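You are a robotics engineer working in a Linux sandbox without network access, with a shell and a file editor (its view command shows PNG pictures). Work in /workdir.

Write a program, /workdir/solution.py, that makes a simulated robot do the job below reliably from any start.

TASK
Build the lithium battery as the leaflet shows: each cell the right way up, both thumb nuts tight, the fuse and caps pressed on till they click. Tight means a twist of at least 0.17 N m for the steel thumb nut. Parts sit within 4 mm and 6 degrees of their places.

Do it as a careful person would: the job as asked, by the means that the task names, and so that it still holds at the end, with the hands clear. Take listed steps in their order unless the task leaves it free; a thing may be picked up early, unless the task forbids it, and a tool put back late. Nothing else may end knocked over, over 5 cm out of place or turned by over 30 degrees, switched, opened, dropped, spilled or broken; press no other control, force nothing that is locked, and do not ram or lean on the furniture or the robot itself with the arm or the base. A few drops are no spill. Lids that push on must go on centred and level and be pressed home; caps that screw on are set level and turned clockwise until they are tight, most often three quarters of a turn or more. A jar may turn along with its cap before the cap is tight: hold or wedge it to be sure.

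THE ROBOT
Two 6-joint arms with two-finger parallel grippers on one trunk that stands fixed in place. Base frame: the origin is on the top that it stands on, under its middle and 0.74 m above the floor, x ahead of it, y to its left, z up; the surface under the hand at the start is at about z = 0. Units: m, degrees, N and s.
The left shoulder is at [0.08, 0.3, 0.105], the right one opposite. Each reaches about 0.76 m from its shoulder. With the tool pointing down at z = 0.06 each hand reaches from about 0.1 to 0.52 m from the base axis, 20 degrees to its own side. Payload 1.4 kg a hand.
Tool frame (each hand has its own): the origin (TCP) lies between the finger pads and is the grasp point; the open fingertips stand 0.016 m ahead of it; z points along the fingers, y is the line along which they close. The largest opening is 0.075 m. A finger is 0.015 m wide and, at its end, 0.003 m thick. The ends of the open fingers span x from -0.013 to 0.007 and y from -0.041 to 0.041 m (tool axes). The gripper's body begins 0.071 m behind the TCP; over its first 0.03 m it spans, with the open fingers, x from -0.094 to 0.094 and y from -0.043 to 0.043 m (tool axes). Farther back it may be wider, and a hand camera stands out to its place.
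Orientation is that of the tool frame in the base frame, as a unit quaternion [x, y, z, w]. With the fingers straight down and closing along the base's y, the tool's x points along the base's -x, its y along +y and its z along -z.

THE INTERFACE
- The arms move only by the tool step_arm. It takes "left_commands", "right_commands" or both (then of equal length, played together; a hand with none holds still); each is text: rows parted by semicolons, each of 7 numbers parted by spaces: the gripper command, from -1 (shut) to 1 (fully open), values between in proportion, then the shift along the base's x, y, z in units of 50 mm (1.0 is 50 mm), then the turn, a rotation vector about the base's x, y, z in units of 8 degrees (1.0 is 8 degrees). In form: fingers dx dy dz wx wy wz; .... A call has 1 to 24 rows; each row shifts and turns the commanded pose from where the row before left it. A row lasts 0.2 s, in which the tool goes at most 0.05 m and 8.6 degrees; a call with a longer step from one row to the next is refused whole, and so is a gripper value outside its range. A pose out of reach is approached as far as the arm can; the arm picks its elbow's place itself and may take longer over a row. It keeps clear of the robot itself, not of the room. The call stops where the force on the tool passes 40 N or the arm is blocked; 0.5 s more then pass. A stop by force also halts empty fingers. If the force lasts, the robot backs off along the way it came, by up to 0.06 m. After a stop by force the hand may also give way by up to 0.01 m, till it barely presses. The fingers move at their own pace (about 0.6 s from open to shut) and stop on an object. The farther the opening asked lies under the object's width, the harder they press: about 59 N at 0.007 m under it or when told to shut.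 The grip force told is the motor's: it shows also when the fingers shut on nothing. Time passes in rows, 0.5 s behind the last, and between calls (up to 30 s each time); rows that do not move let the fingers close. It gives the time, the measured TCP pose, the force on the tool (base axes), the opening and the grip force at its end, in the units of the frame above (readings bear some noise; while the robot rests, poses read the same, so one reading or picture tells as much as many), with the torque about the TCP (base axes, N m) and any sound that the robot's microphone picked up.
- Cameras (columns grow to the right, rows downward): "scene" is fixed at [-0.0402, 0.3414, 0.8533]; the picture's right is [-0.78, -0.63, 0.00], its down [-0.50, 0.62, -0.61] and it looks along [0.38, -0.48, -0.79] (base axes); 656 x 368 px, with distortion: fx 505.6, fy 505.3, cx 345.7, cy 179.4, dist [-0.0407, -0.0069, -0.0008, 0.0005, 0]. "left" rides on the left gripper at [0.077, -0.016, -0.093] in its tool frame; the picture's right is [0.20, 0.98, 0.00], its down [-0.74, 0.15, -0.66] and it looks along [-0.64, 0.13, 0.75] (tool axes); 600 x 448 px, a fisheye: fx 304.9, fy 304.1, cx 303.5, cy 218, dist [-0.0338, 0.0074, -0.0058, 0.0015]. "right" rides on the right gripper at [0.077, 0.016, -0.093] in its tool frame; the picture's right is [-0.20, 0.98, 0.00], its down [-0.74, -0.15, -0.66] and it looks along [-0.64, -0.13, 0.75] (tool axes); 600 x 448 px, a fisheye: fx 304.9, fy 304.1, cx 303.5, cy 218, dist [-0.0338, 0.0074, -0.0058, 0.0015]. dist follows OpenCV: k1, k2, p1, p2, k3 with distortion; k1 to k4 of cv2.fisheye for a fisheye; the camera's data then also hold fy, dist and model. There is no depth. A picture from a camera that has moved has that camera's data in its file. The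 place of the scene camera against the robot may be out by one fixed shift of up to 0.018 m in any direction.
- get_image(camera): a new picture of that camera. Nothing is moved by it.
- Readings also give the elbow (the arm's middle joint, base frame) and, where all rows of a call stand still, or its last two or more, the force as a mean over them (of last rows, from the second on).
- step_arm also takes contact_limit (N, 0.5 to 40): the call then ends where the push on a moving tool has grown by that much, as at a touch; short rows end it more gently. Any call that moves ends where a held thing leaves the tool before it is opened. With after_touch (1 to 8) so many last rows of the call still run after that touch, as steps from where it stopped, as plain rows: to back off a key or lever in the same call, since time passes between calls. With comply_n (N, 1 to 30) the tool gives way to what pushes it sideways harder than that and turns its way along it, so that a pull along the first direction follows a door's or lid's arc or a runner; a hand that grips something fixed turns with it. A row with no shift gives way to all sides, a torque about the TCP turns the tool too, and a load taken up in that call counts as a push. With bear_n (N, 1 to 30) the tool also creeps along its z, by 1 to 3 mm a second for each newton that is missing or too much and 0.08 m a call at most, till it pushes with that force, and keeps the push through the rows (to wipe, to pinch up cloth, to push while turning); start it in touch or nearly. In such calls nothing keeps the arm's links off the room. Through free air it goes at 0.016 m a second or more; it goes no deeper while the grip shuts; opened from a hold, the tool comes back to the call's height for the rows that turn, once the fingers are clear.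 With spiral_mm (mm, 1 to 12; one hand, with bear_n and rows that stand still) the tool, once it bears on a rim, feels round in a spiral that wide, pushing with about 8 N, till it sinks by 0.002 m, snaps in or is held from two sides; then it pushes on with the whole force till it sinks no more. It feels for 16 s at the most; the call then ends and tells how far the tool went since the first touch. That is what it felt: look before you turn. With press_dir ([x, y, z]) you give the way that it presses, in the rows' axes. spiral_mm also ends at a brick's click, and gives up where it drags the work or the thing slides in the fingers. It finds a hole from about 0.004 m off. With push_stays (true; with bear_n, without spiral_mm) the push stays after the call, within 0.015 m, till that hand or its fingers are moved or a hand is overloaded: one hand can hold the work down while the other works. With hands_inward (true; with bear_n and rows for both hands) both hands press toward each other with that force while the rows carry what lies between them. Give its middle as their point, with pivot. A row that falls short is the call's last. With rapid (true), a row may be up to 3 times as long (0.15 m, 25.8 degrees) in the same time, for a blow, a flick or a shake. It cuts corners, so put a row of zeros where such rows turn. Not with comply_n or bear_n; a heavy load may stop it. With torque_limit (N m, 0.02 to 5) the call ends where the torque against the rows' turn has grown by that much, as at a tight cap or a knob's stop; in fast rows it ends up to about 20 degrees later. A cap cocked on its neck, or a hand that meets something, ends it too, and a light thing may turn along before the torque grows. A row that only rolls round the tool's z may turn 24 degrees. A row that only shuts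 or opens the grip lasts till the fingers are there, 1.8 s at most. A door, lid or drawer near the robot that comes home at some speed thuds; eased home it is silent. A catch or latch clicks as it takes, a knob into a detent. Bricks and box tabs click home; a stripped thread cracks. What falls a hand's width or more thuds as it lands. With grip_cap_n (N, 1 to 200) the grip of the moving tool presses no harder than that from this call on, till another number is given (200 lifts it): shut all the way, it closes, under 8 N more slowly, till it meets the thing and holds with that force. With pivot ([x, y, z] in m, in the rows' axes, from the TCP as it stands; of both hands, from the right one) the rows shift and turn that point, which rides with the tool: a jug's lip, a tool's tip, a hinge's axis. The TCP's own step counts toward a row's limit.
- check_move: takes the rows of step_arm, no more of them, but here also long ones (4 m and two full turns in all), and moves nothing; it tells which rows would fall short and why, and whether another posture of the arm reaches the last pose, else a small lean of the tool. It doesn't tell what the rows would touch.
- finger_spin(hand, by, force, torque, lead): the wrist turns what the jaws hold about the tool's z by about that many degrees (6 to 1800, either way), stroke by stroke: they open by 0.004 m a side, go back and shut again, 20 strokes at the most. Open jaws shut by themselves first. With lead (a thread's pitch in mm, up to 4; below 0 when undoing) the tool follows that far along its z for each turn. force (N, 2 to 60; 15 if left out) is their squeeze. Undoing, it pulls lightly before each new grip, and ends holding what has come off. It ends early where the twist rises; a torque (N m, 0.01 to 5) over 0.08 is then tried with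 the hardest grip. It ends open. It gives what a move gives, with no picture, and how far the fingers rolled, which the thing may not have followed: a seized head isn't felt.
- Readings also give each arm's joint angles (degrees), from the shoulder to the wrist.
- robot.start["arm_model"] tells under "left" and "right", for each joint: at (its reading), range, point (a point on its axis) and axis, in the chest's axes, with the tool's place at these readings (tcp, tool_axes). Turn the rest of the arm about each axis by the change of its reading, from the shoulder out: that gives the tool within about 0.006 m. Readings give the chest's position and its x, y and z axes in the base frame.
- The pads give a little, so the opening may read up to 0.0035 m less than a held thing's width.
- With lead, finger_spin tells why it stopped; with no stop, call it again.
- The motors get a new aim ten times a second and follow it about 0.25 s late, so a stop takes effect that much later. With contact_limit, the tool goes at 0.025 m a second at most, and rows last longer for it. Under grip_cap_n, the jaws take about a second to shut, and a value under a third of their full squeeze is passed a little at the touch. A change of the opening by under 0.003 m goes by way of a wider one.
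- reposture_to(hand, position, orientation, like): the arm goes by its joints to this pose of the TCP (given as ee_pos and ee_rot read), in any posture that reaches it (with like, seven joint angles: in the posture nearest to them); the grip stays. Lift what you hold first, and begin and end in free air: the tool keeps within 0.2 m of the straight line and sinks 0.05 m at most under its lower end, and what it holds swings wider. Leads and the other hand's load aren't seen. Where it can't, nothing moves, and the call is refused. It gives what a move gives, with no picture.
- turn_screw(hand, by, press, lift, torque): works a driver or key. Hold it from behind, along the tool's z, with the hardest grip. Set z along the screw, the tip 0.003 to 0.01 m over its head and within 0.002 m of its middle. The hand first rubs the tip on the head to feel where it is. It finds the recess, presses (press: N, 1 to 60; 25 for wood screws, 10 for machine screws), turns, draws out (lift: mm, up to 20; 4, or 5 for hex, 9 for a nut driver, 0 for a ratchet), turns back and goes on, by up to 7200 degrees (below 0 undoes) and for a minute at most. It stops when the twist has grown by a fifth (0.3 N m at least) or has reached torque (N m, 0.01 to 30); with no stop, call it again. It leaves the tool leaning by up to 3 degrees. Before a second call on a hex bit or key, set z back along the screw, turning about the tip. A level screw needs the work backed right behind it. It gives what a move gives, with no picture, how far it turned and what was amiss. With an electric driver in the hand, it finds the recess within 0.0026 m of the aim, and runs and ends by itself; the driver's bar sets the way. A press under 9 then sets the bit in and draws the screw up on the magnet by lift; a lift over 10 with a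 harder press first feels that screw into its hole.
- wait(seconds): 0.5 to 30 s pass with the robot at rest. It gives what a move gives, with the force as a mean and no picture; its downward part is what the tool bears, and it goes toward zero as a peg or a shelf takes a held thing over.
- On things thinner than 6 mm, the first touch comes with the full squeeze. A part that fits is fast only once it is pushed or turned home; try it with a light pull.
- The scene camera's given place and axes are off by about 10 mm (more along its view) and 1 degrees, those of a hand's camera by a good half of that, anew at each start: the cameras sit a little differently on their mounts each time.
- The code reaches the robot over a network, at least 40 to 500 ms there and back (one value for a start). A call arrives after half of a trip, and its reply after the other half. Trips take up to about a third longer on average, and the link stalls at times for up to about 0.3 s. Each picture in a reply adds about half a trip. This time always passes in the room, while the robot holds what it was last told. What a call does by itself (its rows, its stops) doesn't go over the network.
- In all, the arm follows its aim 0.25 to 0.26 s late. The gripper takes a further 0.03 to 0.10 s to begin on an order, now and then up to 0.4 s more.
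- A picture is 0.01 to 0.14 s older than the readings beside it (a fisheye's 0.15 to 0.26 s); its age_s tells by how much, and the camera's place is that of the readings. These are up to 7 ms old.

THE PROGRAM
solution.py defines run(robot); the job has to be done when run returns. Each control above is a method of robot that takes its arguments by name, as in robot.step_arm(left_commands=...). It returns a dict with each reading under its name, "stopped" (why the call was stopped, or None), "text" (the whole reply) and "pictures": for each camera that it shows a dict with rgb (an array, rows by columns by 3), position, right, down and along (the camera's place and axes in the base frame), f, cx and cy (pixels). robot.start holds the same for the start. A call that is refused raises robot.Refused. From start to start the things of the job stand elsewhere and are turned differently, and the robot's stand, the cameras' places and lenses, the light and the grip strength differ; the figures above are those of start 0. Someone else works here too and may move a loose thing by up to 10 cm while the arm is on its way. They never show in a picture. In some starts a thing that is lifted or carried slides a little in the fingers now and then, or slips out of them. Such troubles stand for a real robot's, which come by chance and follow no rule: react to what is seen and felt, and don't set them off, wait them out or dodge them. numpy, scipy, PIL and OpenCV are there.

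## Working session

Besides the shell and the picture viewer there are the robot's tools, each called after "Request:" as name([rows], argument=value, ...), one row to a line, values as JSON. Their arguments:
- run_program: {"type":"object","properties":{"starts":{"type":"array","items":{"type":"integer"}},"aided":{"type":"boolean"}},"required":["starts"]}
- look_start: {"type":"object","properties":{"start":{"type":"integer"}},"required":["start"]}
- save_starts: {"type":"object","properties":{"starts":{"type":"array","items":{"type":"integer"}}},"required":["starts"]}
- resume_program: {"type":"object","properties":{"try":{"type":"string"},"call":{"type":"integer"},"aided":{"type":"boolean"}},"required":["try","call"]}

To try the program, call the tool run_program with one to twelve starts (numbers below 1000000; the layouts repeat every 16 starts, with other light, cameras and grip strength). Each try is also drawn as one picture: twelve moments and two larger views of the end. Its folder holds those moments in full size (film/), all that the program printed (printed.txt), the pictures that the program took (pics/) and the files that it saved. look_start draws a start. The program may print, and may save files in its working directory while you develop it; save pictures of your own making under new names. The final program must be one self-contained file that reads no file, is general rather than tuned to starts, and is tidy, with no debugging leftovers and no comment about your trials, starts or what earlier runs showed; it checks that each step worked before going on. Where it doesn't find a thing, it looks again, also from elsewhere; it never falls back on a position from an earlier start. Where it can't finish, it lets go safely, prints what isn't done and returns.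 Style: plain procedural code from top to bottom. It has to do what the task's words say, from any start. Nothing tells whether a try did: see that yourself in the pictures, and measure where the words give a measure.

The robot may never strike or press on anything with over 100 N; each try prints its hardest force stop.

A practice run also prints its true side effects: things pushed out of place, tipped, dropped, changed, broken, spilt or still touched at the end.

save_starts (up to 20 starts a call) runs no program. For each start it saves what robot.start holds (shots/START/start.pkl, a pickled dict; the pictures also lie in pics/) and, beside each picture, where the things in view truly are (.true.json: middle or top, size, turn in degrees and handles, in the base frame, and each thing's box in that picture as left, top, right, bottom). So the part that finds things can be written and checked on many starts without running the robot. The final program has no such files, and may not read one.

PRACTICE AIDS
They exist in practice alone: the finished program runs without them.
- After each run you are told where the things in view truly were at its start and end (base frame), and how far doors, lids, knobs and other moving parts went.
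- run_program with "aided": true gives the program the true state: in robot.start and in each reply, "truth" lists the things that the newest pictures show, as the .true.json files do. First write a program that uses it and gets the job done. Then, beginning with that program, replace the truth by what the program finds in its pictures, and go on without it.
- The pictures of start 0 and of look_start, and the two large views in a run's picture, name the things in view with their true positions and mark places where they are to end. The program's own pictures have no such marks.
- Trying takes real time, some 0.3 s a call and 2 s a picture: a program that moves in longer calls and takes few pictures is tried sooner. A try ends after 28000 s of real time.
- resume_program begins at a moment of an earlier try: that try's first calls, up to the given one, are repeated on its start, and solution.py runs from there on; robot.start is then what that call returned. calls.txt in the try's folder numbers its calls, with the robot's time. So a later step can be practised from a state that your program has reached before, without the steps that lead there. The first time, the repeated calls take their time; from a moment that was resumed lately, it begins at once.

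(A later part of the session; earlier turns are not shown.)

Request:
run_program(starts=[114,115,116,117,118,119,120,121,122,123,124,125])

```text
start 114: the program ran to its end; ended at 1867 s after 837 calls; force stops 0; side effects: none; picture: runs/047_start114/film.png
truly, at the start (base frame, m): 
truly, at the end (base frame, m): black cell holder middle [0.348, -0.316, 0.057], turned -89.0 degrees; lithium cell middle [0.325, -0.263, 0.041], turned -63.0 degrees; lithium cell middle [0.327, -0.335, 0.041], turned 94.0 degrees; lithium cell middle [0.327, -0.37, 0.041], turned 38.0 degrees; lithium cell middle [0.372, -0.37, 0.041], turned 29.0 degrees; lithium cell middle [0.369, -0.262, 0.041], turned -87.0 degrees; lithium cell middle [0.371, -0.333, 0.041], turned 13.0 degrees; lithium cell middle [0.37, -0.298, 0.041], turned 62.0 degrees; lithium cell middle [0.325, -0.299, 0.041], turned 74.0 degrees; orange cell frame middle [0.348, -0.317, 0.08], turned -89.0 degrees; wide copper link middle [0.347, -0.317, 0.084], turned -89.0 degrees; red terminal link middle [0.346, -0.264, 0.095], turned -89.0 degrees; black terminal link middle [0.348, -0.371, 0.095], turned -89.0 degrees; grey battery cover middle [0.348, -0.317, 0.1], turned -89.0 degrees; steel thumb nut middle [0.35, -0.402, 0.108], turned -145.0 degrees; steel thumb nut middle [0.346, -0.23, 0.108], turned 31.0 degrees
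  free_hand None @835
  free_hand None @836
The battery is built.
# end call 837 pic 255 t 2232 cpu 165

start 115: the program ran to its end; ended at 2203 s after 966 calls; force stops 0; side effects: none; picture: runs/047_start115/film.png
truly, at the start (base frame, m): 
truly, at the end (base frame, m): black cell holder middle [0.375, -0.116, 0.057], turned 85.0 degrees; lithium cell middle [0.354, -0.096, 0.041], turned -46.0 degrees; lithium cell middle [0.357, -0.06, 0.041], turned -102.0 degrees; lithium cell middle [0.348, -0.168, 0.041], turned 170.0 degrees; lithium cell middle [0.398, -0.1, 0.041], turned -51.0 degrees; lithium cell middle [0.351, -0.132, 0.041], turned -85.0 degrees; lithium cell middle [0.402, -0.064, 0.041], turned 56.0 degrees; orange cell frame middle [0.375, -0.115, 0.08], turned 85.0 degrees; wide copper link middle [0.375, -0.116, 0.084], turned 85.0 degrees; red terminal link middle [0.369, -0.168, 0.095], turned 85.0 degrees; grey battery cover middle [0.376, -0.115, 0.1], turned 85.0 degrees; steel thumb nut middle [0.368, -0.202, 0.108], turned -171.0 degrees; steel thumb nut middle [0.382, -0.03, 0.108], turned -18.0 degrees; yellow block fuse middle [0.395, -0.117, 0.113], turned -95.0 degrees; red terminal cap middle [0.381, -0.169, 0.11], turned -146.0 degrees; black terminal cap middle [0.392, -0.063, 0.111], turned 81.0 degrees
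  free_hand None @963
  free_hand None @964
The battery is built.
# end call 966 pic 291 t 2523 cpu 223

start 116: the program ran to its end; ended at 2120 s after 898 calls; force stops 0; side effects: none; picture: runs/047_start116/film.png
truly, at the start (base frame, m): black cell holder middle [0.36, -0.051, 0.057], turned -103.0 degrees; lithium cell middle [0.244, 0.105, 0.035], turned -90.0 degrees; lithium cell middle [0.341, 0.147, 0.035], turned -92.0 degrees; lithium cell middle [0.224, 0.175, 0.035], turned -92.0 degrees; lithium cell middle [0.396, 0.167, 0.035], turned -106.0 degrees; lithium cell middle [0.344, 0.237, 0.035], turned -69.0 degrees; lithium cell middle [0.408, 0.11, 0.035], turned -93.0 degrees; lithium cell middle [0.287, 0.211, 0.035], turned -73.0 degrees; lithium cell middle [0.312, 0.094, 0.035], turned -86.0 degrees; orange cell frame middle [0.234, -0.278, 0.005], turned 23.0 degrees; wide copper link middle [0.482, 0.141, 0.009], turned -2.0 degrees; red terminal link middle [0.521, 0.219, 0.019], turned -121.0 degrees; black terminal link middle [0.489, -0.166, 0.019], turned 91.0 degrees; grey battery cover middle [0.462, -0.307, 0.016], turned -102.0 degrees; steel thumb nut middle [0.19, -0.048, 0.009], turned -63.0 degrees; steel thumb nut middle [0.256, 0.045, 0.009], turned -75.0 degrees
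truly, at the end (base frame, m): black cell holder middle [0.36, -0.051, 0.057], turned -104.0 degrees; lithium cell middle [0.335, -0.063, 0.041], turned -74.0 degrees; lithium cell middle [0.352, 0.007, 0.041], turned 29.0 degrees; lithium cell middle [0.326, -0.097, 0.041], turned -149.0 degrees; lithium cell middle [0.368, -0.108, 0.041], turned 79.0 degrees; lithium cell middle [0.342, -0.028, 0.041], turned -159.0 degrees; orange cell frame middle [0.36, -0.052, 0.08], turned -104.0 degrees; red terminal link middle [0.373, 0.0, 0.095], turned -104.0 degrees; black terminal link middle [0.347, -0.104, 0.095], turned -104.0 degrees; grey battery cover middle [0.361, -0.051, 0.1], turned -104.0 degrees; steel thumb nut middle [0.339, -0.134, 0.108], turned 163.0 degrees; steel thumb nut middle [0.381, 0.033, 0.108], turned 59.0 degrees; yellow block fuse middle [0.342, -0.046, 0.113], turned -104.0 degrees; red terminal cap middle [0.361, 0.003, 0.111], turned -147.0 degrees; black terminal cap middle [0.335, -0.101, 0.11], turned -125.0 degrees; orange lead middle [0.331, 0.454, 0.012]
  free_hand None @896
  free_hand None @897
The battery is built.
# end call 898 pic 267 t 2412 cpu 218

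start 117: the program ran to its end; ended at 1873 s after 843 calls; force stops 0; side effects: none; picture: runs/047_start117/film.png
truly, at the start (base frame, m): black cell holder middle [0.343, -0.243, 0.057], turned 92.0 degrees; lithium cell middle [0.225, -0.058, 0.035], turned -112.0 degrees; lithium cell middle [0.327, -0.106, 0.035], turned -76.0 degrees; lithium cell middle [0.186, 0.003, 0.035], turned -74.0 degrees; lithium cell middle [0.368, 0.029, 0.035], turned -50.0 degrees; lithium cell middle [0.421, 0.091, 0.035], turned 91.0 degrees; lithium cell middle [0.413, -0.038, 0.035], turned -86.0 degrees; lithium cell middle [0.199, 0.085, 0.035], turned -71.0 degrees; lithium cell middle [0.288, -0.026, 0.035], turned -80.0 degrees; orange cell frame middle [0.195, -0.482, 0.005], turned -13.0 degrees; wide copper link middle [0.487, -0.001, 0.009], turned -147.0 degrees; red terminal link middle [0.46, -0.163, 0.019], turned -129.0 degrees; black terminal link middle [0.491, -0.306, 0.019], turned 138.0 degrees; grey battery cover middle [0.444, -0.472, 0.016], turned -101.0 degrees; steel thumb nut middle [0.186, -0.135, 0.009], turned -102.0 degrees; steel thumb nut middle [0.23, -0.169, 0.009], turned -81.0 degrees
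truly, at the end (base frame, m): black cell holder middle [0.342, -0.244, 0.057], turned 91.0 degrees; lithium cell middle [0.319, -0.227, 0.041], turned 155.0 degrees; lithium cell middle [0.365, -0.297, 0.041], turned -141.0 degrees; lithium cell middle [0.318, -0.191, 0.041], turned 76.0 degrees; lithium cell middle [0.362, -0.189, 0.041], turned 36.0 degrees; lithium cell middle [0.321, -0.298, 0.041], turned -124.0 degrees; lithium cell middle [0.363, -0.225, 0.041], turned 94.0 degrees; lithium cell middle [0.319, -0.262, 0.041], turned 5.0 degrees; lithium cell middle [0.364, -0.262, 0.041], turned 131.0 degrees; orange cell frame middle [0.341, -0.244, 0.08], turned 91.0 degrees; red terminal link middle [0.342, -0.298, 0.095], turned 89.0 degrees; black terminal link middle [0.34, -0.191, 0.095], turned 91.0 degrees; grey battery cover middle [0.341, -0.244, 0.1], turned 91.0 degrees; steel thumb nut middle [0.34, -0.158, 0.108], turned -146.0 degrees; steel thumb nut middle [0.344, -0.33, 0.108], turned -173.0 degrees; yellow block fuse middle [0.361, -0.244, 0.113], turned 91.0 degrees
  free_hand None @840
  free_hand None @841
The battery is built.
# end call 843 pic 250 t 2238 cpu 185

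start 118: the program ran to its end; ended at 1155 s after 511 calls; force stops 0; side effects: none; picture: runs/047_start118/film.png
truly, at the start (base frame, m): 
truly, at the end (base frame, m): black cell holder middle [0.392, -0.134, 0.057], turned -84.0 degrees; lithium cell middle [0.365, -0.082, 0.041], turned -131.0 degrees; lithium cell middle [0.419, -0.186, 0.041], turned -165.0 degrees; lithium cell middle [0.375, -0.19, 0.041], turned -141.0 degrees; lithium cell middle [0.371, -0.155, 0.041], turned -122.0 degrees; lithium cell middle [0.408, -0.079, 0.041], turned -110.0 degrees; lithium cell middle [0.368, -0.119, 0.041], turned -134.0 degrees; lithium cell middle [0.413, -0.114, 0.041], turned 42.0 degrees; orange cell frame middle [0.391, -0.135, 0.081], turned -84.0 degrees; wide copper link middle [0.392, -0.134, 0.085], turned 96.0 degrees; red terminal link middle [0.385, -0.082, 0.095], turned -84.0 degrees; black terminal link middle [0.477, -0.228, 0.008], turned -171.0 degrees; grey battery cover middle [0.431, -0.371, 0.016], turned -87.0 degrees; steel thumb nut middle [0.276, 0.023, 0.009], turned -89.0 degrees; steel thumb nut middle [0.222, -0.066, 0.009], turned -78.0 degrees; yellow block fuse middle [0.292, -0.088, 0.013], turned -91.0 degrees
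  free_hand None @509
  free_hand None @510
Not done: links, cover, nuts, fuse, caps
# end call 511 pic 180 t 1479 cpu 261

start 119: the program ran to its end; ended at 1772 s after 841 calls; force stops 0; side effects: none; picture: runs/047_start119/film.png
truly, at the start (base frame, m): 
truly, at the end (base frame, m): black cell holder middle [0.354, -0.239, 0.057], turned -78.0 degrees; lithium cell middle [0.335, -0.261, 0.041], turned 95.0 degrees; lithium cell middle [0.321, -0.191, 0.041], turned -125.0 degrees; lithium cell middle [0.328, -0.226, 0.041], turned 79.0 degrees; lithium cell middle [0.365, -0.182, 0.041], turned -124.0 degrees; lithium cell middle [0.342, -0.296, 0.041], turned -136.0 degrees; orange cell frame middle [0.353, -0.24, 0.08], turned -78.0 degrees; red terminal link middle [0.342, -0.188, 0.095], turned -79.0 degrees; grey battery cover middle [0.355, -0.238, 0.1], turned -78.0 degrees; steel thumb nut middle [0.371, -0.323, 0.108], turned 162.0 degrees; steel thumb nut middle [0.336, -0.155, 0.108], turned -31.0 degrees; yellow block fuse middle [0.335, -0.242, 0.113], turned -77.0 degrees; red terminal cap middle [0.33, -0.19, 0.111], turned -64.0 degrees; black terminal cap middle [0.352, -0.295, 0.111], turned -20.0 degrees; blue lead middle [0.294, 0.325, 0.007]; orange lead middle [0.331, 0.304, 0.012]
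  free_hand None @839
  free_hand None @840
The battery is built.
# end call 841 pic 254 t 2216 cpu 190

start 120: the program ran to its end; ended at 2617 s after 1032 calls; force stops 1, the hardest at 40 N; side effects: none; picture: runs/047_start120/film.png
truly, at the start (base frame, m): 
truly, at the end (base frame, m): black cell holder middle [0.342, -0.232, 0.057], turned -94.0 degrees; lithium cell middle [0.319, -0.248, 0.041], turned -82.0 degrees; lithium cell middle [0.315, -0.284, 0.041], turned -57.0 degrees; lithium cell middle [0.324, -0.177, 0.041], turned -86.0 degrees; lithium cell middle [0.368, -0.181, 0.041], turned 52.0 degrees; lithium cell middle [0.321, -0.213, 0.041], turned 78.0 degrees; orange cell frame middle [0.341, -0.233, 0.08], turned 85.0 degrees; red terminal link middle [0.346, -0.18, 0.095], turned -94.0 degrees; grey battery cover middle [0.342, -0.232, 0.1], turned -95.0 degrees; steel thumb nut middle [0.349, -0.147, 0.108], turned -105.0 degrees; steel thumb nut middle [0.335, -0.318, 0.108], turned 139.0 degrees; yellow block fuse middle [0.322, -0.231, 0.113], turned -94.0 degrees; red terminal cap middle [0.334, -0.179, 0.111], turned -63.0 degrees; black terminal cap middle [0.325, -0.286, 0.11], turned 152.0 degrees; blue lead middle [0.294, 0.325, 0.007]; orange lead middle [0.331, 0.304, 0.012]
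  TEXT@1031 head pan, tilt: [-37.7, 51.0]
  TEXT@1032 head pan, tilt: [-37.7, 51.0]
The battery is built.
# end call 1032 pic 305 t 2777 cpu 346

start 121: the program ran to its end; ended at 2045 s after 969 calls; force stops 0; side effects: none; picture: runs/047_start121/film.png
truly, at the start (base frame, m): 
truly, at the end (base frame, m): black cell holder middle [0.366, -0.335, 0.057], turned -97.0 degrees; lithium cell middle [0.342, -0.35, 0.041], turned 173.0 degrees; lithium cell middle [0.351, -0.279, 0.041], turned 148.0 degrees; lithium cell middle [0.337, -0.385, 0.041], turned -143.0 degrees; lithium cell middle [0.395, -0.284, 0.041], turned 156.0 degrees; lithium cell middle [0.346, -0.314, 0.041], turned 22.0 degrees; lithium cell middle [0.39, -0.32, 0.041], turned 105.0 degrees; orange cell frame middle [0.367, -0.336, 0.08], turned -98.0 degrees; grey battery cover middle [0.366, -0.336, 0.1], turned -98.0 degrees; steel thumb nut middle [0.377, -0.249, 0.108], turned -160.0 degrees; steel thumb nut middle [0.355, -0.42, 0.108], turned 125.0 degrees; yellow block fuse middle [0.346, -0.333, 0.113], turned 83.0 degrees; red terminal cap middle [0.362, -0.281, 0.111], turned 64.0 degrees; black terminal cap middle [0.348, -0.388, 0.11], turned 53.0 degrees; blue lead plug middle [0.344, 0.333, 0.01], turned -85.0 degrees; orange lead plug middle [0.354, 0.288, 0.01], turned -94.0 degrees
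  free_hand None @967
  free_hand None @968
Not done: caps
# end call 969 pic 313 t 2554 cpu 332

start 122: the program ran to its end; ended at 2018 s after 907 calls; force stops 0; side effects: none; picture: runs/047_start122/film.png
truly, at the start (base frame, m): black cell holder middle [0.354, -0.122, 0.057], turned -92.0 degrees; lithium cell middle [0.26, 0.051, 0.035], turned -43.0 degrees; lithium cell middle [0.348, 0.14, 0.035], turned -102.0 degrees; lithium cell middle [0.19, -0.008, 0.035], turned -76.0 degrees; lithium cell middle [0.485, 0.078, 0.035], turned -117.0 degrees; lithium cell middle [0.475, 0.172, 0.035], turned -122.0 degrees; lithium cell middle [0.404, 0.054, 0.035], turned -97.0 degrees; lithium cell middle [0.166, 0.064, 0.035], turned -84.0 degrees; lithium cell middle [0.328, 0.049, 0.035], turned -66.0 degrees; orange cell frame middle [0.226, -0.375, 0.005], turned 7.0 degrees; wide copper link middle [0.465, -0.074, 0.009], turned -1.0 degrees; red terminal link middle [0.396, 0.134, 0.019], turned 1.0 degrees; black terminal link middle [0.454, -0.216, 0.019], turned -86.0 degrees; grey battery cover middle [0.422, -0.371, 0.016], turned -93.0 degrees; steel thumb nut middle [0.186, -0.068, 0.009], turned -71.0 degrees; steel thumb nut middle [0.256, -0.047, 0.009], turned 10.0 degrees
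truly, at the end (base frame, m): black cell holder middle [0.352, -0.123, 0.057], turned -92.0 degrees; lithium cell middle [0.329, -0.141, 0.041], turned -72.0 degrees; lithium cell middle [0.372, -0.177, 0.041], turned -1.0 degrees; lithium cell middle [0.328, -0.176, 0.041], turned 92.0 degrees; lithium cell middle [0.331, -0.068, 0.041], turned 36.0 degrees; lithium cell middle [0.33, -0.104, 0.041], turned 35.0 degrees; orange cell frame middle [0.351, -0.123, 0.08], turned 88.0 degrees; wide copper link middle [0.351, -0.123, 0.084], turned 89.0 degrees; red terminal link middle [0.352, -0.068, 0.095], turned -91.0 degrees; black terminal link middle [0.349, -0.177, 0.095], turned -91.0 degrees; grey battery cover middle [0.351, -0.124, 0.1], turned -92.0 degrees; steel thumb nut middle [0.35, -0.209, 0.108], turned -164.0 degrees; steel thumb nut middle [0.354, -0.037, 0.108], turned 38.0 degrees; yellow block fuse middle [0.331, -0.123, 0.113], turned -92.0 degrees; red terminal cap middle [0.34, -0.068, 0.11], turned -90.0 degrees; black terminal cap middle [0.337, -0.177, 0.111], turned -58.0 degrees
  free_hand None @904
  free_hand None @905
The battery is built.
# end call 907 pic 271 t 2339 cpu 216

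start 123: the program ran to its end; ended at 1822 s after 815 calls; force stops 0; side effects: none; picture: runs/047_start123/film.png
truly, at the start (base frame, m): black cell holder middle [0.361, -0.229, 0.057], turned -82.0 degrees; lithium cell middle [0.261, -0.049, 0.035], turned -71.0 degrees; lithium cell middle [0.343, 0.014, 0.035], turned -79.0 degrees; lithium cell middle [0.217, 0.018, 0.035], turned -60.0 degrees; lithium cell middle [0.495, 0.032, 0.035], turned -102.0 degrees; lithium cell middle [0.406, 0.078, 0.035], turned -160.0 degrees; lithium cell middle [0.404, -0.005, 0.035], turned -103.0 degrees; lithium cell middle [0.237, 0.096, 0.035], turned -115.0 degrees; lithium cell middle [0.376, -0.062, 0.035], turned -74.0 degrees; orange cell frame middle [0.209, -0.473, 0.005], turned -133.0 degrees; wide copper link middle [0.481, -0.177, 0.009], turned -83.0 degrees; red terminal link middle [0.494, -0.05, 0.019], turned 127.0 degrees; black terminal link middle [0.489, -0.312, 0.019], turned -80.0 degrees; grey battery cover middle [0.446, -0.465, 0.016], turned -98.0 degrees; steel thumb nut middle [0.192, -0.122, 0.009], turned -111.0 degrees; steel thumb nut middle [0.262, -0.103, 0.009], turned -86.0 degrees
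truly, at the end (base frame, m): black cell holder middle [0.36, -0.23, 0.057], turned -83.0 degrees; lithium cell middle [0.34, -0.25, 0.041], turned -2.0 degrees; lithium cell middle [0.384, -0.244, 0.041], turned 79.0 degrees; lithium cell middle [0.345, -0.286, 0.041], turned -168.0 degrees; lithium cell middle [0.331, -0.179, 0.041], turned 178.0 degrees; lithium cell middle [0.375, -0.174, 0.041], turned 24.0 degrees; lithium cell middle [0.335, -0.215, 0.041], turned 104.0 degrees; lithium cell middle [0.379, -0.21, 0.041], turned 69.0 degrees; orange cell frame middle [0.359, -0.231, 0.08], turned -83.0 degrees; wide copper link middle [0.36, -0.23, 0.084], turned -83.0 degrees; red terminal link middle [0.353, -0.178, 0.095], turned -83.0 degrees; black terminal link middle [0.365, -0.284, 0.095], turned -83.0 degrees; grey battery cover middle [0.361, -0.23, 0.1], turned -83.0 degrees; steel thumb nut middle [0.371, -0.315, 0.108], turned 178.0 degrees; steel thumb nut middle [0.349, -0.145, 0.108], turned 161.0 degrees; yellow block fuse middle [0.341, -0.233, 0.113], turned -83.0 degrees
  free_hand None @812
  free_hand None @813
The battery is built.
# end call 815 pic 243 t 2110 cpu 150

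start 124: the program ran to its end; ended at 1848 s after 826 calls; force stops 0; side effects: none; picture: runs/047_start124/film.png
truly, at the start (base frame, m): 
truly, at the end (base frame, m): black cell holder middle [0.375, -0.227, 0.057], turned -93.0 degrees; lithium cell middle [0.353, -0.244, 0.041], turned -145.0 degrees; lithium cell middle [0.357, -0.172, 0.041], turned -142.0 degrees; lithium cell middle [0.354, -0.207, 0.041], turned 10.0 degrees; lithium cell middle [0.399, -0.21, 0.041], turned -39.0 degrees; lithium cell middle [0.396, -0.246, 0.041], turned -157.0 degrees; lithium cell middle [0.401, -0.175, 0.041], turned -60.0 degrees; lithium cell middle [0.35, -0.278, 0.041], turned -174.0 degrees; lithium cell middle [0.394, -0.281, 0.041], turned -23.0 degrees; orange cell frame middle [0.375, -0.227, 0.08], turned -94.0 degrees; wide copper link middle [0.375, -0.227, 0.084], turned -93.0 degrees; red terminal link middle [0.378, -0.173, 0.095], turned -95.0 degrees; black terminal link middle [0.372, -0.28, 0.095], turned -94.0 degrees; grey battery cover middle [0.376, -0.226, 0.1], turned -94.0 degrees; steel thumb nut middle [0.38, -0.141, 0.108], turned 148.0 degrees; steel thumb nut middle [0.37, -0.312, 0.108], turned -91.0 degrees
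  free_hand None @824
  free_hand None @825
The battery is built.
# end call 826 pic 252 t 2231 cpu 189

start 125: the program ran to its end; ended at 1921 s after 874 calls; force stops 0; side effects: none; picture: runs/047_start125/film.png
truly, at the start (base frame, m): 
truly, at the end (base frame, m): black cell holder middle [0.352, -0.119, 0.057], turned -90.0 degrees; lithium cell middle [0.33, -0.064, 0.041], turned 177.0 degrees; lithium cell middle [0.331, -0.1, 0.041], turned 105.0 degrees; lithium cell middle [0.33, -0.136, 0.041], turned -143.0 degrees; lithium cell middle [0.33, -0.172, 0.041], turned 40.0 degrees; orange cell frame middle [0.351, -0.12, 0.08], turned -91.0 degrees; red terminal link middle [0.353, -0.066, 0.095], turned -91.0 degrees; black terminal link middle [0.35, -0.173, 0.095], turned -90.0 degrees; grey battery cover middle [0.352, -0.119, 0.1], turned -91.0 degrees; steel thumb nut middle [0.351, -0.205, 0.108], turned 34.0 degrees; steel thumb nut middle [0.353, -0.033, 0.108], turned -92.0 degrees; yellow block fuse middle [0.332, -0.119, 0.113], turned -90.0 degrees; red terminal cap middle [0.341, -0.066, 0.111], turned 54.0 degrees; black terminal cap middle [0.338, -0.173, 0.111], turned 50.0 degrees
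  free_hand None @871
  free_hand None @872
The battery is built.
# end call 874 pic 255 t 2319 cpu 210
```

```bash
cd /workdir; ls runs | tail -15; wc -l src/*.py; cat dev/lg.sh
```

```text
046_start111
046_start112
046_start113
047_start114
047_start115
047_start116
047_start117
047_start118
047_start119
047_start120
047_start121
047_start122
047_start123
047_start124
047_start125
   134 src/1_geometry.py
   236 src/2_shapes.py
   247 src/3_vision.py
    67 src/4_calib.py
   222 src/5_find.py
   141 src/6_motion.py
   299 src/7_plan.py
   121 src/8_survey.py
   189 src/90_track.py
   297 src/91_handle.py
   127 src/92_nuts.py
   224 src/93_task.py
  2304 total
#!/bin/bash
# lg.sh run [last n lines] [v]: compact log
f=$(ls -d /workdir/runs/$1*|head -1)/out.txt
if [ -z "$3" ]; then grep -v "next_aim\|approach True\|reach_for True\|enter True\|push_home True\|leave True\|swing_to\|^      off\|head pan\|# put" $f; else grep -v "head pan\|next_aim  @\|swing_to -" $f; fi | cut -c1-${W:-125} | tail -${2:-1000}
```

```bash
cd /workdir; tail -60 runs/047_start121/out.txt | cut -c1-220
```

```text
    height_over 4.4 [-0.2 -0.1  4.3 -0.4  0.3 -0.3] @856
  enter True @856
  TEXT@857 heard: snap
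      off [-0.2 -0.  -0.   0.   0.3 -0.2] F [ 0.7 -1.  14.2] @858
    height_over 0.0 [-0.2 -0.  -0.   0.   0.3 -0.2] @858
  push_home True @858
  leave True @862
# begin red cap call 862 pic 274 t 2320 cpu 285
  reach_for True @871
  pick True red cap right c1.07 tilt10 w19.6 [-0.3  0.  -0.8 -0.  -0.3 -0. ] @874
# put red cap call 874 pic 278 t 2336 cpu 287
      off [ 3.7 -2.4 45.2  0.3  0.8  0.4] F [-0.1  0.2  0.3] @878
  gauge True [-2.5  0.  20.2] @882
      off [-0.3 -0.5 19.8 -0.1 -0.1 -0.1] F [ 1.5 -0.4  0.5] @884
  approach True @884
    next_aim  @884
      off [-0.5 -0.  16.1  0.1  0.2  0.3] F [-0.2  0.5  0.3] @887
      off [ 3.3 -0.1  2.9 -1.2 -1.2 -0.3] F [1.3 0.9 2.4] @889
    height_over 3.2 [ 3.3 -0.1  2.9 -1.2 -1.2 -0.3] @889
  enter True @889
  TEXT@890 heard: snap
      off [ 1.   0.1  0.5 -0.2  0.2 -0.3] F [-0.7 -0.7 13.7] @891
    height_over 0.5 [ 1.   0.1  0.5 -0.2  0.2 -0.3] @891
  push_home True @891
  leave True @895
# begin black cap call 895 pic 285 t 2395 cpu 290
  reach_for True @903
  pick True black cap right c1.67 tilt10 w19.8 [-0.8 -0.1 -1.1  0.  -0.1  0. ] @906
# put black cap call 906 pic 289 t 2410 cpu 292
      off [ 0.8  1.6 47.4  0.8  0.1  0. ] F [-1.8 -0.5 -0.7] @909
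  gauge True [-2.   0.1 18.6] @913
  glance True @917
      off [  4.9 -51.4  26.3  -0.2  -0.    0. ] F [-1.8 -0.3 -1.9] @917
  approach True @918
    next_aim  @918
      off [-0.8 -1.  17.5 -0.2  0.3 -0.1] F [ 0.3 -0.5 -0.8] @921
      off [-0.8 -0.6 14.7 -0.2  0.2 -0. ] F [0.6 0.  0.7] @923
      off [-0.3  1.4 14.4  0.4 -0.  -0. ] F [ 0.6 -0.2  1. ] @925
      off [-0.8 -0.1 14.6  0.1 -0.1  0. ] F [-1.6  1.1 -0.5] @927
      off [ 4.  -1.1  2.7  0.9 -1.2 -0.1] F [ 0.6 -1.5  0.4] @929
    height_over 3.0 [ 4.  -1.1  2.7  0.9 -1.2 -0.1] @929
  enter True @929
  TEXT@930 heard: snap
      off [ 0.8 -1.7 -1.  -0.1 -0.2 -0.2] F [ 0.1  0.4 12.6] @931
    height_over -1.0 [ 0.8 -1.7 -1.  -0.1 -0.2 -0.2] @931
  push_home True @931
  leave False @937
  adopt black cap(414,-241 lean90) @962
  search True @962
  forget black cap(345,-390 lean0) came_out @962
  came_out True @962
  free_hand None @963
  search True @966
  plan_rescue black cap(414,-241 lean90) None @966
  make_way None @966
A black cap could not be put in.
  free_hand None @967
  free_hand None @968
Not done: caps
# end call 969 pic 313 t 2554 cpu 332
```

```bash
cd /workdir; cat src/91_handle.py
```

```text
# ---------------------------------------------------------------- taking and setting down

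def lift(robot, arm, height):
    goal = leaned(arm, at(z=height) @ tool_of(arm))
    if goal is not None:
        slide(robot, arm, goal)


def rise(robot, arm):
    """Draws the hand and its load straight up until they are above all parts."""
    held = ARMS[arm]['held']
    poses = column(arm, tool_of(arm), ARMS[arm]['opening'], held and (held['kind'], held['in hand']))
    if poses is None:
        lift(robot, arm, 40)
    else:
        follow(robot, arm, [joints_for(arm, pose) for pose in poses + poses[-1:]])


def reach_for(robot, part, way):
    """Brings the open fingers round a part, or forgets it if it isn't there. Returns whether they are round it."""
    arm, grasp, opening = way['arm'], way['grasp'], way['opening']
    part['pose'], ARMS[arm]['told opening'] = way['start'], opening
    if not take_turn(robot, arm) or not travel(robot, arm, column(arm, part['pose'] @ grasp, opening)[-1]):
        return False
    seen = False
    for height in (32, 4, 0):
        view, before = look(robot, arm), part['pose']
        if height == 32:
            review(view, part['pose'], part)
        if in_view(view, part):
            seen = locate(view, part) or (seen and not height)
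            if not seen:
                forget(part)
                return False
        goal = at(z=height) @ part['pose'] @ grasp
        if (apart(before, part['pose']) > 15 or leeway(joints_for(arm, part['pose'] @ grasp)) < 0
                or clearance(arm, part['pose'] @ grasp, opening, obstacles(part)) < 0):
            return False
        if height and not travel(robot, arm, leaned(arm, goal) if height > 20 else goal):
            return False
    return seen and (settle(robot, arm, goal, 1.0) or miss(tool_of(arm), goal) < 2.5)


def pick(robot, part, way):
    """Takes a part as planned. Returns whether it is in the hand."""
    arm, grasp = way['arm'], way['grasp']
    if not reach_for(robot, part, way):
        return False
    off = untwist(inv(tool_of(arm)) @ part['pose'] @ grasp)
    set_fingers(robot, arm, 0)
    part.update({'in hand': twist(off * [1, 0, 1, 0, 1, 0]) @ inv(grasp), 'width': way['width'], 'home': part['pose']})
    if abs(ARMS[arm]['opening'] + 1.2 - way['width']) > 3.5:
        set_fingers(robot, arm, way['opening'])
        rise(robot, arm)
        forget(part)
        return False
    ARMS[arm]['held'] = part
    rise(robot, arm)
    return holds(arm) and sight_load(look(robot, arm), fresh=True)


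def let_go(robot, arm, room):
    """Takes the push off the held part, opens the fingers a little and draws them up."""
    nudge(robot, arm, tool_of(arm), touching=True)
    set_fingers(robot, arm, min(OPEN, ARMS[arm]['opening'] + 1 + room))
    ARMS[arm]['held'] = None
    lift(robot, arm, 35)


def set_down(robot, arm, pose):
    """Sets the held part on the bench, and forgets it unless it is seen to stay so. Returns whether it is let go."""
    part = ARMS[arm]['held']
    for height in (30, 6):
        above = leaned(arm, at(z=height) @ pose @ inv(part['in hand']))
        if not travel(robot, arm, above) or not sight_load(look(robot, arm)):
            return False
    goal = pose @ inv(part['in hand'])
    work_down(robot, arm, at(z=5) @ goal, at(z=-2) @ goal, pose[:3, 3], 3)
    part['pose'] = pose
    let_go(robot, arm, PICK_ROOM)
    if not upright(part['home']) or not locate(look(robot, arm), part):
        rise(robot, arm)
        forget(part)
    return True


# ---------------------------------------------------------------- putting a part into its seat

# For each kind: what it sits on, how far above its seat it first meets that, the push (N) that it enters with,
# the radius in which it can slide about on the rim, and how far off it may land and still go in.
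FITS = {
    'plus cell': ('holder', 20, 5.5, 1.5, 2),
    'frame': ('holder', 37, 4, 1.5, 2.5),
    'red link': ('frame', 9, 3.5, 1.5, 1.7),
    'cover': ('holder', 15, 4, 1.5, 2.5),
    'nut': ('holder', 7.3, 3, 1, 1.7),
    'fuse': ('cover', 8, 11, 0.6, 1.3),
    'red cap': ('red link', 12.7, 7, 0, 1.2),
    'black cap': ('black link', 12.7, 7, 0, 1.2),
}
FITS.update({'minus cell': FITS['plus cell'], 'black link': FITS['red link'], 'wide link': FITS['red link']})
# How high over its seat a part is clear of the battery; the hollow cover comes down over the rods before it meets them.
CLEAR = {kind: entry[1] for kind, entry in FITS.items()} | {'cover': 28}
CLICKING = ('fuse', 'red cap', 'black cap')


def glance(robot, arm, view):
    """Moves the load aside to see the battery that it hides. Returns False if that isn't seen where it should be."""
    held, points, count, best = ARMS[arm]['held'], obstacles(ARMS[arm]['held']), 45, None
    for radius in (50, 75, 110):
        for yaw in ALL_ROUND[::2]:
            pose = leaned(arm, at(*carry(turn(z=yaw), [radius, 0, 3])) @ view['tool'])
            if pose is not None and clearance(arm, pose, view['opening'], points, (held['kind'], held['in hand'])) > 6:
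                count, best = max((count, best), (stack_in_sight(view, pose), pose), key=lambda entry: entry[0])
        if count > IN_SIGHT:
            break
    if not travel(robot, arm, best):
        return True
    view = look(robot, arm)
    return sight_load(view) and (sight_stack(view) or count < IN_SIGHT)


def watch(robot, arm, anchor, insist=False):
    """Looks at the held part and, unless it hides that, at what it goes onto. Returns whether all is well."""
    view = look(robot, arm)
    if not sight_load(view):
        return False
    if stack_in_sight(view, view['tool']) < IN_SIGHT or not sight_stack(view):
        return not insist or glance(robot, arm, view)
    top = top_of_stack()
    if anchor is not top:
        pose, support, count = sight(view, anchor, SEATED, reaches=REACHES[-3:])
        if support > 0.45 and count > 20:
            anchor.update(pose=pose, seat=top['seat'] @ inv(top['pose']) @ pose)
    return True


def tool_over(part, anchor, seat, height, aside=(0, 0)):
    """The tool's pose that holds the part so high over its seat, and so far aside."""
    return anchor['pose'] @ seat @ at(*aside, height) @ inv(part['in hand'])


def off_seat(part, anchor, seat):
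    return untwist(inv(anchor['pose'] @ seat) @ part['pose'])


def height_over(part, anchor, seat):
    """How high the part's highest corner stands over its place in the seat."""
    return carry(inv(anchor['pose'] @ seat) @ part['pose'], 0.9 * corners(SHAPES[part['kind']][0], 0))[:, 2].max()


def standing_room(arm, goal):
    """The tool's poses in which the held part stands on the battery beside its seat, with nothing else touching."""
    part, top = ARMS[arm]['held'], top_of_stack()
    roof = top['pose'] @ at(z=SHAPES[top['kind']][0][6])
    points = obstacles(part)
    points = points[carry(inv(roof), points)[:, 2] > 2]
    spots = level_grid(np.arange(-84, 85, 7), np.arange(-35, 36, 7), 0).reshape(-1, 3)
    aside = np.abs(spots - carry(inv(roof), goal[:3, 3]))[:, :2]
    spots = carry(roof, spots[np.all((aside > 6.5) & (aside < 20), axis=1)] if is_link(part) else spots)
    rated = []
    for spot in spots:
        tools = [at(*spot - goal[:3, 3] + [0, 0, height]) @ goal @ inv(part['in hand']) for height in (0, 12, 25)]
        if all(leeway(joints_for(arm, tool)) > DEG for tool in tools):
            room = min(clearance(arm, tool, part['width'], points, (part['kind'], part['in hand'])) for tool in tools)
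            if room > 3:
                rated.append((min(room, 11) - norm(spot - goal[:3, 3]) / 20, tools[0]))
    return [tool for _, tool in sorted(rated, key=lambda entry: -entry[0])]


def gauge(robot, arm, goal):
    """Stands a low part on the battery beside its seat, which shows just how far from the camera it is held."""
    part, top = ARMS[arm]['held'], top_of_stack()
    part['gauged'] = True
    tool = next((tool for tool in standing_room(arm, goal)[:4] if travel(robot, arm, at(z=7) @ tool)), None)
    if tool is None:
        return True
    work_down(robot, arm, at(z=5) @ tool, tool, (tool @ part['in hand'])[:3, 3], 3.5)
    view = look(robot, arm)
    if not sight_load(view):
        return False
    if sight_stack(view):
        ray = carry(part['pose'], [0, 0, 12]) - eye_of(view)
        shift = ray * (SHAPES[top['kind']][0][6] - (inv(top['pose']) @ part['pose'])[2, 3]) / ray[2]
        if norm(shift) < 10:
            part['in hand'] = inv(view['tool']) @ at(*shift) @ part['pose']
    part['gauged'] = True
    slide(robot, arm, at(z=25) @ tool)
    return True


def needs_gauging(part):
    return (is_small(part) or is_link(part)) and not part['gauged']


def approach(robot, arm, anchor, seat):
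    """Brings the held part close over its seat. Returns whether it got there and, as it is held, can go on."""
    part = ARMS[arm]['held']
    above = column(arm, tool_over(part, anchor, seat, 0), ARMS[arm]['opening'], (part['kind'], part['in hand']))
    if above is None or not travel(robot, arm, above[-1]) or not watch(robot, arm, anchor):
        return False
    if needs_gauging(part) and not gauge(robot, arm, anchor['pose'] @ seat):
        return False
    hover = CLEAR[part['kind']] + 10
    if (not travel(robot, arm, leaned(arm, tool_over(part, anchor, seat, hover)))
            or not watch(robot, arm, anchor, insist=True)):
        return False
    over_seat, at_mouth, in_seat = (tool_over(part, anchor, seat, height)
                                    for height in (hover, FITS[part['kind']][1], 0))
    if (leeway(joints_for(arm, in_seat)) < 0 or leeway(joints_for(arm, at_mouth)) < -2.5 * DEG
            or clearance(arm, in_seat, part['width'] + RELEASE_ROOM, obstacles(part)) < -1):
        return False
    return miss(tool_of(arm), over_seat) < 15 or travel(robot, arm, leaned(arm, over_seat))


def next_aim(misses, catch, eye):
    """Where the mouth most likely is, against where it is seen to be, after these touchdowns have missed it.

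    What is seen is least certain along the line of sight from the eye.
    """
    grid, (x, y) = level_grid(*[np.arange(-6, 6.1, 0.5)] * 2, 0)[..., :2], eye / norm(eye)
    odds = np.exp(-np.hypot(grid @ [x, y] / 2, grid @ [-y, x] / 1.2))
    for missed in misses:
        odds *= 1 - 0.7 * np.exp(-(norm(grid - missed, axis=-1) / catch) ** 4)
    return grid.reshape(-1, 2)[cv2.GaussianBlur(odds, (0, 0), catch, borderType=cv2.BORDER_CONSTANT).argmax()]


def enter(robot, arm, anchor, seat):
    """Feels the held part into the mouth of its seat, trying round about if need be. Returns whether it is in."""
    part, misses, drift = ARMS[arm]['held'], [], np.zeros(2)
    _, mouth, force, radius, catch = FITS[part['kind']]
    eye = (inv(anchor['pose'] @ seat) @ tool_of(arm) @ ARMS[arm]['mount'])[:2, 3]
    for _ in range(7):
        aside = next_aim(misses, catch, eye) - drift
        if not misses:
            slide(robot, arm, tool_over(part, anchor, seat, mouth + 5), 7)
        for _ in range(4):
            nudge(robot, arm, tool_over(part, anchor, seat, mouth + 3, aside))
            if not watch(robot, arm, anchor) or needs_gauging(part):
                return False
            off = off_seat(part, anchor, seat) - [*aside, mouth + 3, 0, 0, 0]
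            if norm(off[:2]) < 0.6 * catch and abs(off[2]) < 2 and norm(off[3:]) < 1.2 * DEG:
                break
        if norm(off[:2]) > 5:
            return False
        start, end = (tool_over(part, anchor, seat, height, aside) for height in (mouth + 2, mouth - 1))
        work_down(robot, arm, start, end, part['pose'][:3, 3], force, radius)
        if not watch(robot, arm, anchor):
            return False
        landed = off_seat(part, anchor, seat)[:2]
        if norm(landed) < 8 and mouth - height_over(part, anchor, seat) > max(1.8, 1.5 * norm(landed) - 2):
            return True
        if needs_gauging(part):
            return False
        misses.append((aside + drift + landed) / 2 if radius > 0.8 else landed)
        drift = 0.6 * drift + 0.4 * np.clip(landed - aside, -2, 2)
        if norm(landed) > 4:
            slide(robot, arm, at(z=mouth + 3 - off_seat(part, anchor, seat)[2]) @ tool_of(arm))
    return False


def push_home(robot, arm, anchor, seat):
    """Works the part down into its seat, until it clicks if it is of that kind. Returns whether it can be let go."""
    part = ARMS[arm]['held']
    clicks = part['kind'] in CLICKING
    for force in (14, 19, 26) if clicks else (4, 6, 9):
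        start = tool_over(part, anchor, seat, max(0, off_seat(part, anchor, seat)[2] - 2))
        work_down(robot, arm, start, tool_over(part, anchor, seat, 0), part['pose'][:3, 3], force)
        if not watch(robot, arm, anchor):
            return False
        if height_over(part, anchor, seat) < 3.5 and (not clicks or any('snap' in sound for sound in HEARD)):
            return True
    return height_over(part, anchor, seat) < (1.3 if clicks else FITS[part['kind']][1] / 3)


def sits(view, part):
    """Whether a part is seen in its seat."""
    if not sight_stack(view):
        return False
    if part is top_of_stack():
        return abs(part_of('holder')['pose'][2, 3]) < 5 and part['pose'][2, 2] > np.cos(2.5 * DEG)
    pose, support, _ = sight(view, part, SEATED * [1, 1, 30, 1, 1, 1])
    return support > 0.33 and norm(untwist(inv(part['pose']) @ pose)[:3]) < 6


def leave(robot, arm, anchor, seat):
    """Lets go of the part in its seat and looks at it, if need be twice. Returns whether it is seen there."""
    part = ARMS[arm]['held']
    unturned = at(*seat[:3, 3])
    part.update(seat=anchor['seat'] @ unturned, pose=anchor['pose'] @ unturned)
    let_go(robot, arm, RELEASE_ROOM)
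    if sits(look(robot, arm), part):
        return True
    view = look_from(robot, arm, over(arm, *part['pose'][:2, 3], yaw_of(tool_of(arm) @ DOWN), 190))
    return view is not None and sits(view, part)
```

```bash
cd /workdir; cat src/93_task.py
```

```text
# ---------------------------------------------------------------- when something has gone wrong

def look_closer(robot, part):
    """Finds a part once more from close by, which tells better whether it is one and how it lies."""
    kind, (x, y, _) = part['kind'], middle_of(part['kind'], part['pose'])
    arms = sorted(SIDE, key=lambda arm: norm([x, y] - foot(arm)[:2]))
    onto_an_end = sorted(np.array([0, -50, 50]) * DEG,
                         key=lambda yaw: -abs(turn(z=yaw)[:2, 0] @ part['pose'][:2, 2]).round(1))
    for arm, height, yaw in itertools.product(arms, (75, 115), onto_an_end):
        view = look_from(robot, arm, over(arm, x, y, yaw, height))
        if view is not None and in_view(view, part):
            forget(part)
            adopt({kind: finds_after_fall(view, kind, around(at(x, y), 20))})
            return


def search(robot, arm, place):
    """Looks for the missing parts, first round a place and then all over the bench. Returns whether all are found."""
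    (x, y), middle = place[:2, 3], part_of('holder')['pose'][1, 3]
    close_by = [(own, (x + dx, y + dy, yaw * DEG)) for own in sorted(SIDE, key=lambda own: own != arm)
                for dx, dy, yaw in ((20, 0, 0), (0, -60, -60), (0, 60, 60))]
    for own, station in close_by + [(own, station) for own in STATIONS for station in stations(own, middle)]:
        view = look_from(robot, own, over(own, *station))
        if view is None:
            continue
        for part in review(view, place) if apart(view['tool'], place) < 100 else []:
            forget(part)
        for part in adopt({kind: finds_after_fall(view, kind, BARE_BENCH) for kind in NEEDED if missing(kind)}):
            if part['kind'] in FALLS:
                look_closer(robot, part)
        if not any(map(missing, NEEDED)):
            return True
    return False


def free_hand(robot, arm):
    """Sets what the hand still holds on the bench, or forgets where that is if it is lost, and draws the hand up."""
    part = ARMS[arm]['held']
    if holds(arm):
        rise(robot, arm)
        kind, grasp, others = part['kind'], inv(part['in hand']), (obstacles(part), solids_but(part))
        rests = [at(yaw=yaw) for yaw in np.arange(0, PERIOD[kind] + 0.1, np.pi / 4)]
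        places = sorted(holdable(kind, alike(kind, part['home'], *free_places(part, rests)), grasp, part['width']),
                        key=lambda pose: access(arm, kind, pose, grasp, part['width'] + PICK_ROOM, 10, *others))
        for pose in (*places[:1], part['home'], *places[1:4]):
            if not holds(arm) or set_down(robot, arm, pose):
                break
    if ARMS[arm]['held'] is not None and not holds(arm):
        ARMS[arm]['held'] = None
        forget(part)
    rise(robot, arm)


def came_out(robot, arm, part):
    """Whether a part that was put into its seat turns up on the bench."""
    lacking = missing(part['kind'])
    NEEDED[part['kind']] += 1
    search(robot, arm, part['pose'])
    turned_up = missing(part['kind']) <= lacking
    NEEDED[part['kind']] -= 1
    if turned_up:
        forget(part)
    return turned_up


# ---------------------------------------------------------------- the job

def choose(kind, seat):
    """A loose part of this kind and the way to its seat or, where that is awkward, to a better place on the bench."""
    anchor, plumb = part_of(FITS[kind][0]), CLEAR[kind] + 8
    goal = at(*anchor['pose'][:2, 3], anchor['seat'][2, 3], yaw_of(anchor['pose'])) @ seat
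    best, chosen = {'cost': np.inf}, None
    parts = sorted((part for part in loose() if part['kind'] == kind and upright(part['pose'])),
                   key=lambda part: -remoteness(part['pose']))
    for part in parts:
        way = best['cost'] > 1.4 and plan(part, [goal], plumb)
        if way and way['cost'] < best['cost']:
            best, chosen = {**way, 'seat': seat @ inv(goal) @ way['end']}, part
    for part in parts:
        way = best['cost'] > 1.7 and part['moves'] < 2 and plan_relay(part, rests_of(part, yaw_of(goal)), [goal], plumb)
        if way and way['cost'] + 0.3 < best['cost']:
            best, chosen = way, part
    return chosen, chosen and best


def next_move(kind, seat):
    """The part to be moved next and its way: one that has fallen over, else one of this kind; or None twice."""
    for part in loose():
        way = not upright(part['pose']) and plan_rescue(part)
        if way:
            return part, way
    return choose(kind, seat)


def make_way(kind, seat):
    """A neighbour that hinders the next move, and the way to take it aside; or None twice."""
    wanted = [part['pose'] for part in loose() if part['kind'] == kind]
    near = [(min(apart(part['pose'], pose) for pose in wanted + [part_of(FITS[kind][0])['pose'] @ seat]), part)
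            for part in loose() if wanted and upright(part['pose']) and part['moves'] < 2]
    everything, hindering = PARTS[:], []
    for _, part in [entry for entry in sorted(near, key=lambda entry: entry[0]) if 0 < entry[0] < 200][:5]:
        forget(part)
        hindering.insert(0, part)
        if next_move(kind, seat)[1]:
            break
    else:
        hindering = []
    PARTS[:] = everything
    return next(((part, way) for part, way in zip(hindering, map(plan_aside, hindering)) if way), (None, None))


def put_in(robot, arm, seat):
    """Puts the held part into a seat. Returns whether it is seen to sit there."""
    part = ARMS[arm]['held']
    anchor = part_of(FITS[part['kind']][0])
    HEARD.clear()
    for _ in range(4):
        if all(step(robot, arm, anchor, seat) for step in (approach, enter, push_home)):
            return leave(robot, arm, anchor, seat) or not came_out(robot, arm, part)
        if not holds(arm):
            return False
        nudge(robot, arm, tool_of(arm), touching=True)
        rise(robot, arm)
        if not sight_load(look(robot, arm), fresh=True):
            return False
    return False


def move(robot, part, way):
    """Takes a part to its seat or its new place as planned, and clears up if need be. Returns whether it got there."""
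    arm = way['arm']
    done = pick(robot, part, way)
    if done:
        done = put_in(robot, arm, way['seat']) if 'seat' in way else set_down(robot, arm, way['end'])
    part['moves'] += done
    if not done:
        FAILED.append((part['kind'], arm, way['grasp']))
    if not done or not is_known(part):
        place = tool_of(arm) if ARMS[arm]['held'] else part['pose']
        free_hand(robot, arm)
        if not holds(arm):
            search(robot, arm, place)
    return done


def build_in(robot, kind, seat):
    """Fetches a part of this kind and puts it into a seat, trying again if need be. Returns whether it is in."""
    FAILED.clear()
    for _ in range(16):
        if any(map(holds, SIDE)):
            return False
        part, way = next_move(kind, seat)
        if not way and missing(kind) and search(robot, 'right', part_of('holder')['pose']):
            continue
        if not way:
            part, way = make_way(kind, seat)
        if not way:
            return False
        if move(robot, part, way) and 'seat' in way:
            return True
    return False


def make_room(robot):
    """Moves those low parts away from the holder that the growing battery would shut in."""
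    for part in [part for part in loose() if (is_small(part) or is_link(part)) and upright(part['pose'])]:
        way = is_known(part) and not any(map(holds, SIDE)) and hemmed_in(part, part['pose']) and plan_aside(part)
        if way:
            move(robot, part, way)


def leaflet_steps():
    """The leaflet's steps in their order: a name and the seats that are filled in it."""
    wells = [('plus cell' if x in COLUMNS[::2] else 'minus cell', at(x, y, 6)) for x in COLUMNS for y in ROWS]
    wells.sort(key=lambda well: -remoteness(part_of('holder')['pose'] @ well[1]))
    return [('cells', wells),
            ('frame', [('frame', at(z=76))]),
            ('links', [('wide link', at()), ('red link', at(-54)), ('black link', at(54))]),
            ('cover', [('cover', at(z=85))]),
            ('nuts', [('nut', at(x, 0, 105.7)) for x in RODS]),
            ('fuse', [('fuse', at(0, -20, 14.7))]),
            ('caps', [(kind, at(0, -12, 24.8)) for kind in ('red cap', 'black cap')])]


def build(robot, undone):
    """Works through the steps, striking each off the list once it is done."""
    if not survey(robot):
        print('Not all parts were found.')
        return
    for name, seats in leaflet_steps():
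        if name in ('cells', 'frame', 'cover'):
            make_room(robot)
        for kind, seat in seats:
            if not build_in(robot, kind, seat):
                print(f'A {kind} could not be put in.')
                return
        if name == 'nuts' and not fasten(robot, *[part for part in PARTS if part['kind'] == 'nut']):
            print('The nuts could not be tightened.')
            return
        undone.remove(name)


def finish(robot):
    """Leaves both hands empty and clear of the work."""
    for arm in SIDE:
        free_hand(robot, arm)
        if holds(arm):
            slide(robot, arm, at(z=-tool_of(arm)[2, 3]) @ tool_of(arm), contact_limit=8)
            let_go(robot, arm, PICK_ROOM)
    for arm in SIDE:
        park(robot, arm)


def run(robot):
    undone = ['cells', 'frame', 'links', 'cover', 'nuts', 'fuse', 'caps']
    begin(robot)
    try:
        build(robot, undone)
    except robot.Refused as refusal:
        print('The robot refused a call:', refusal)
    finish(robot)
    print('Not done: ' + ', '.join(undone) if undone else 'The battery is built.')
```

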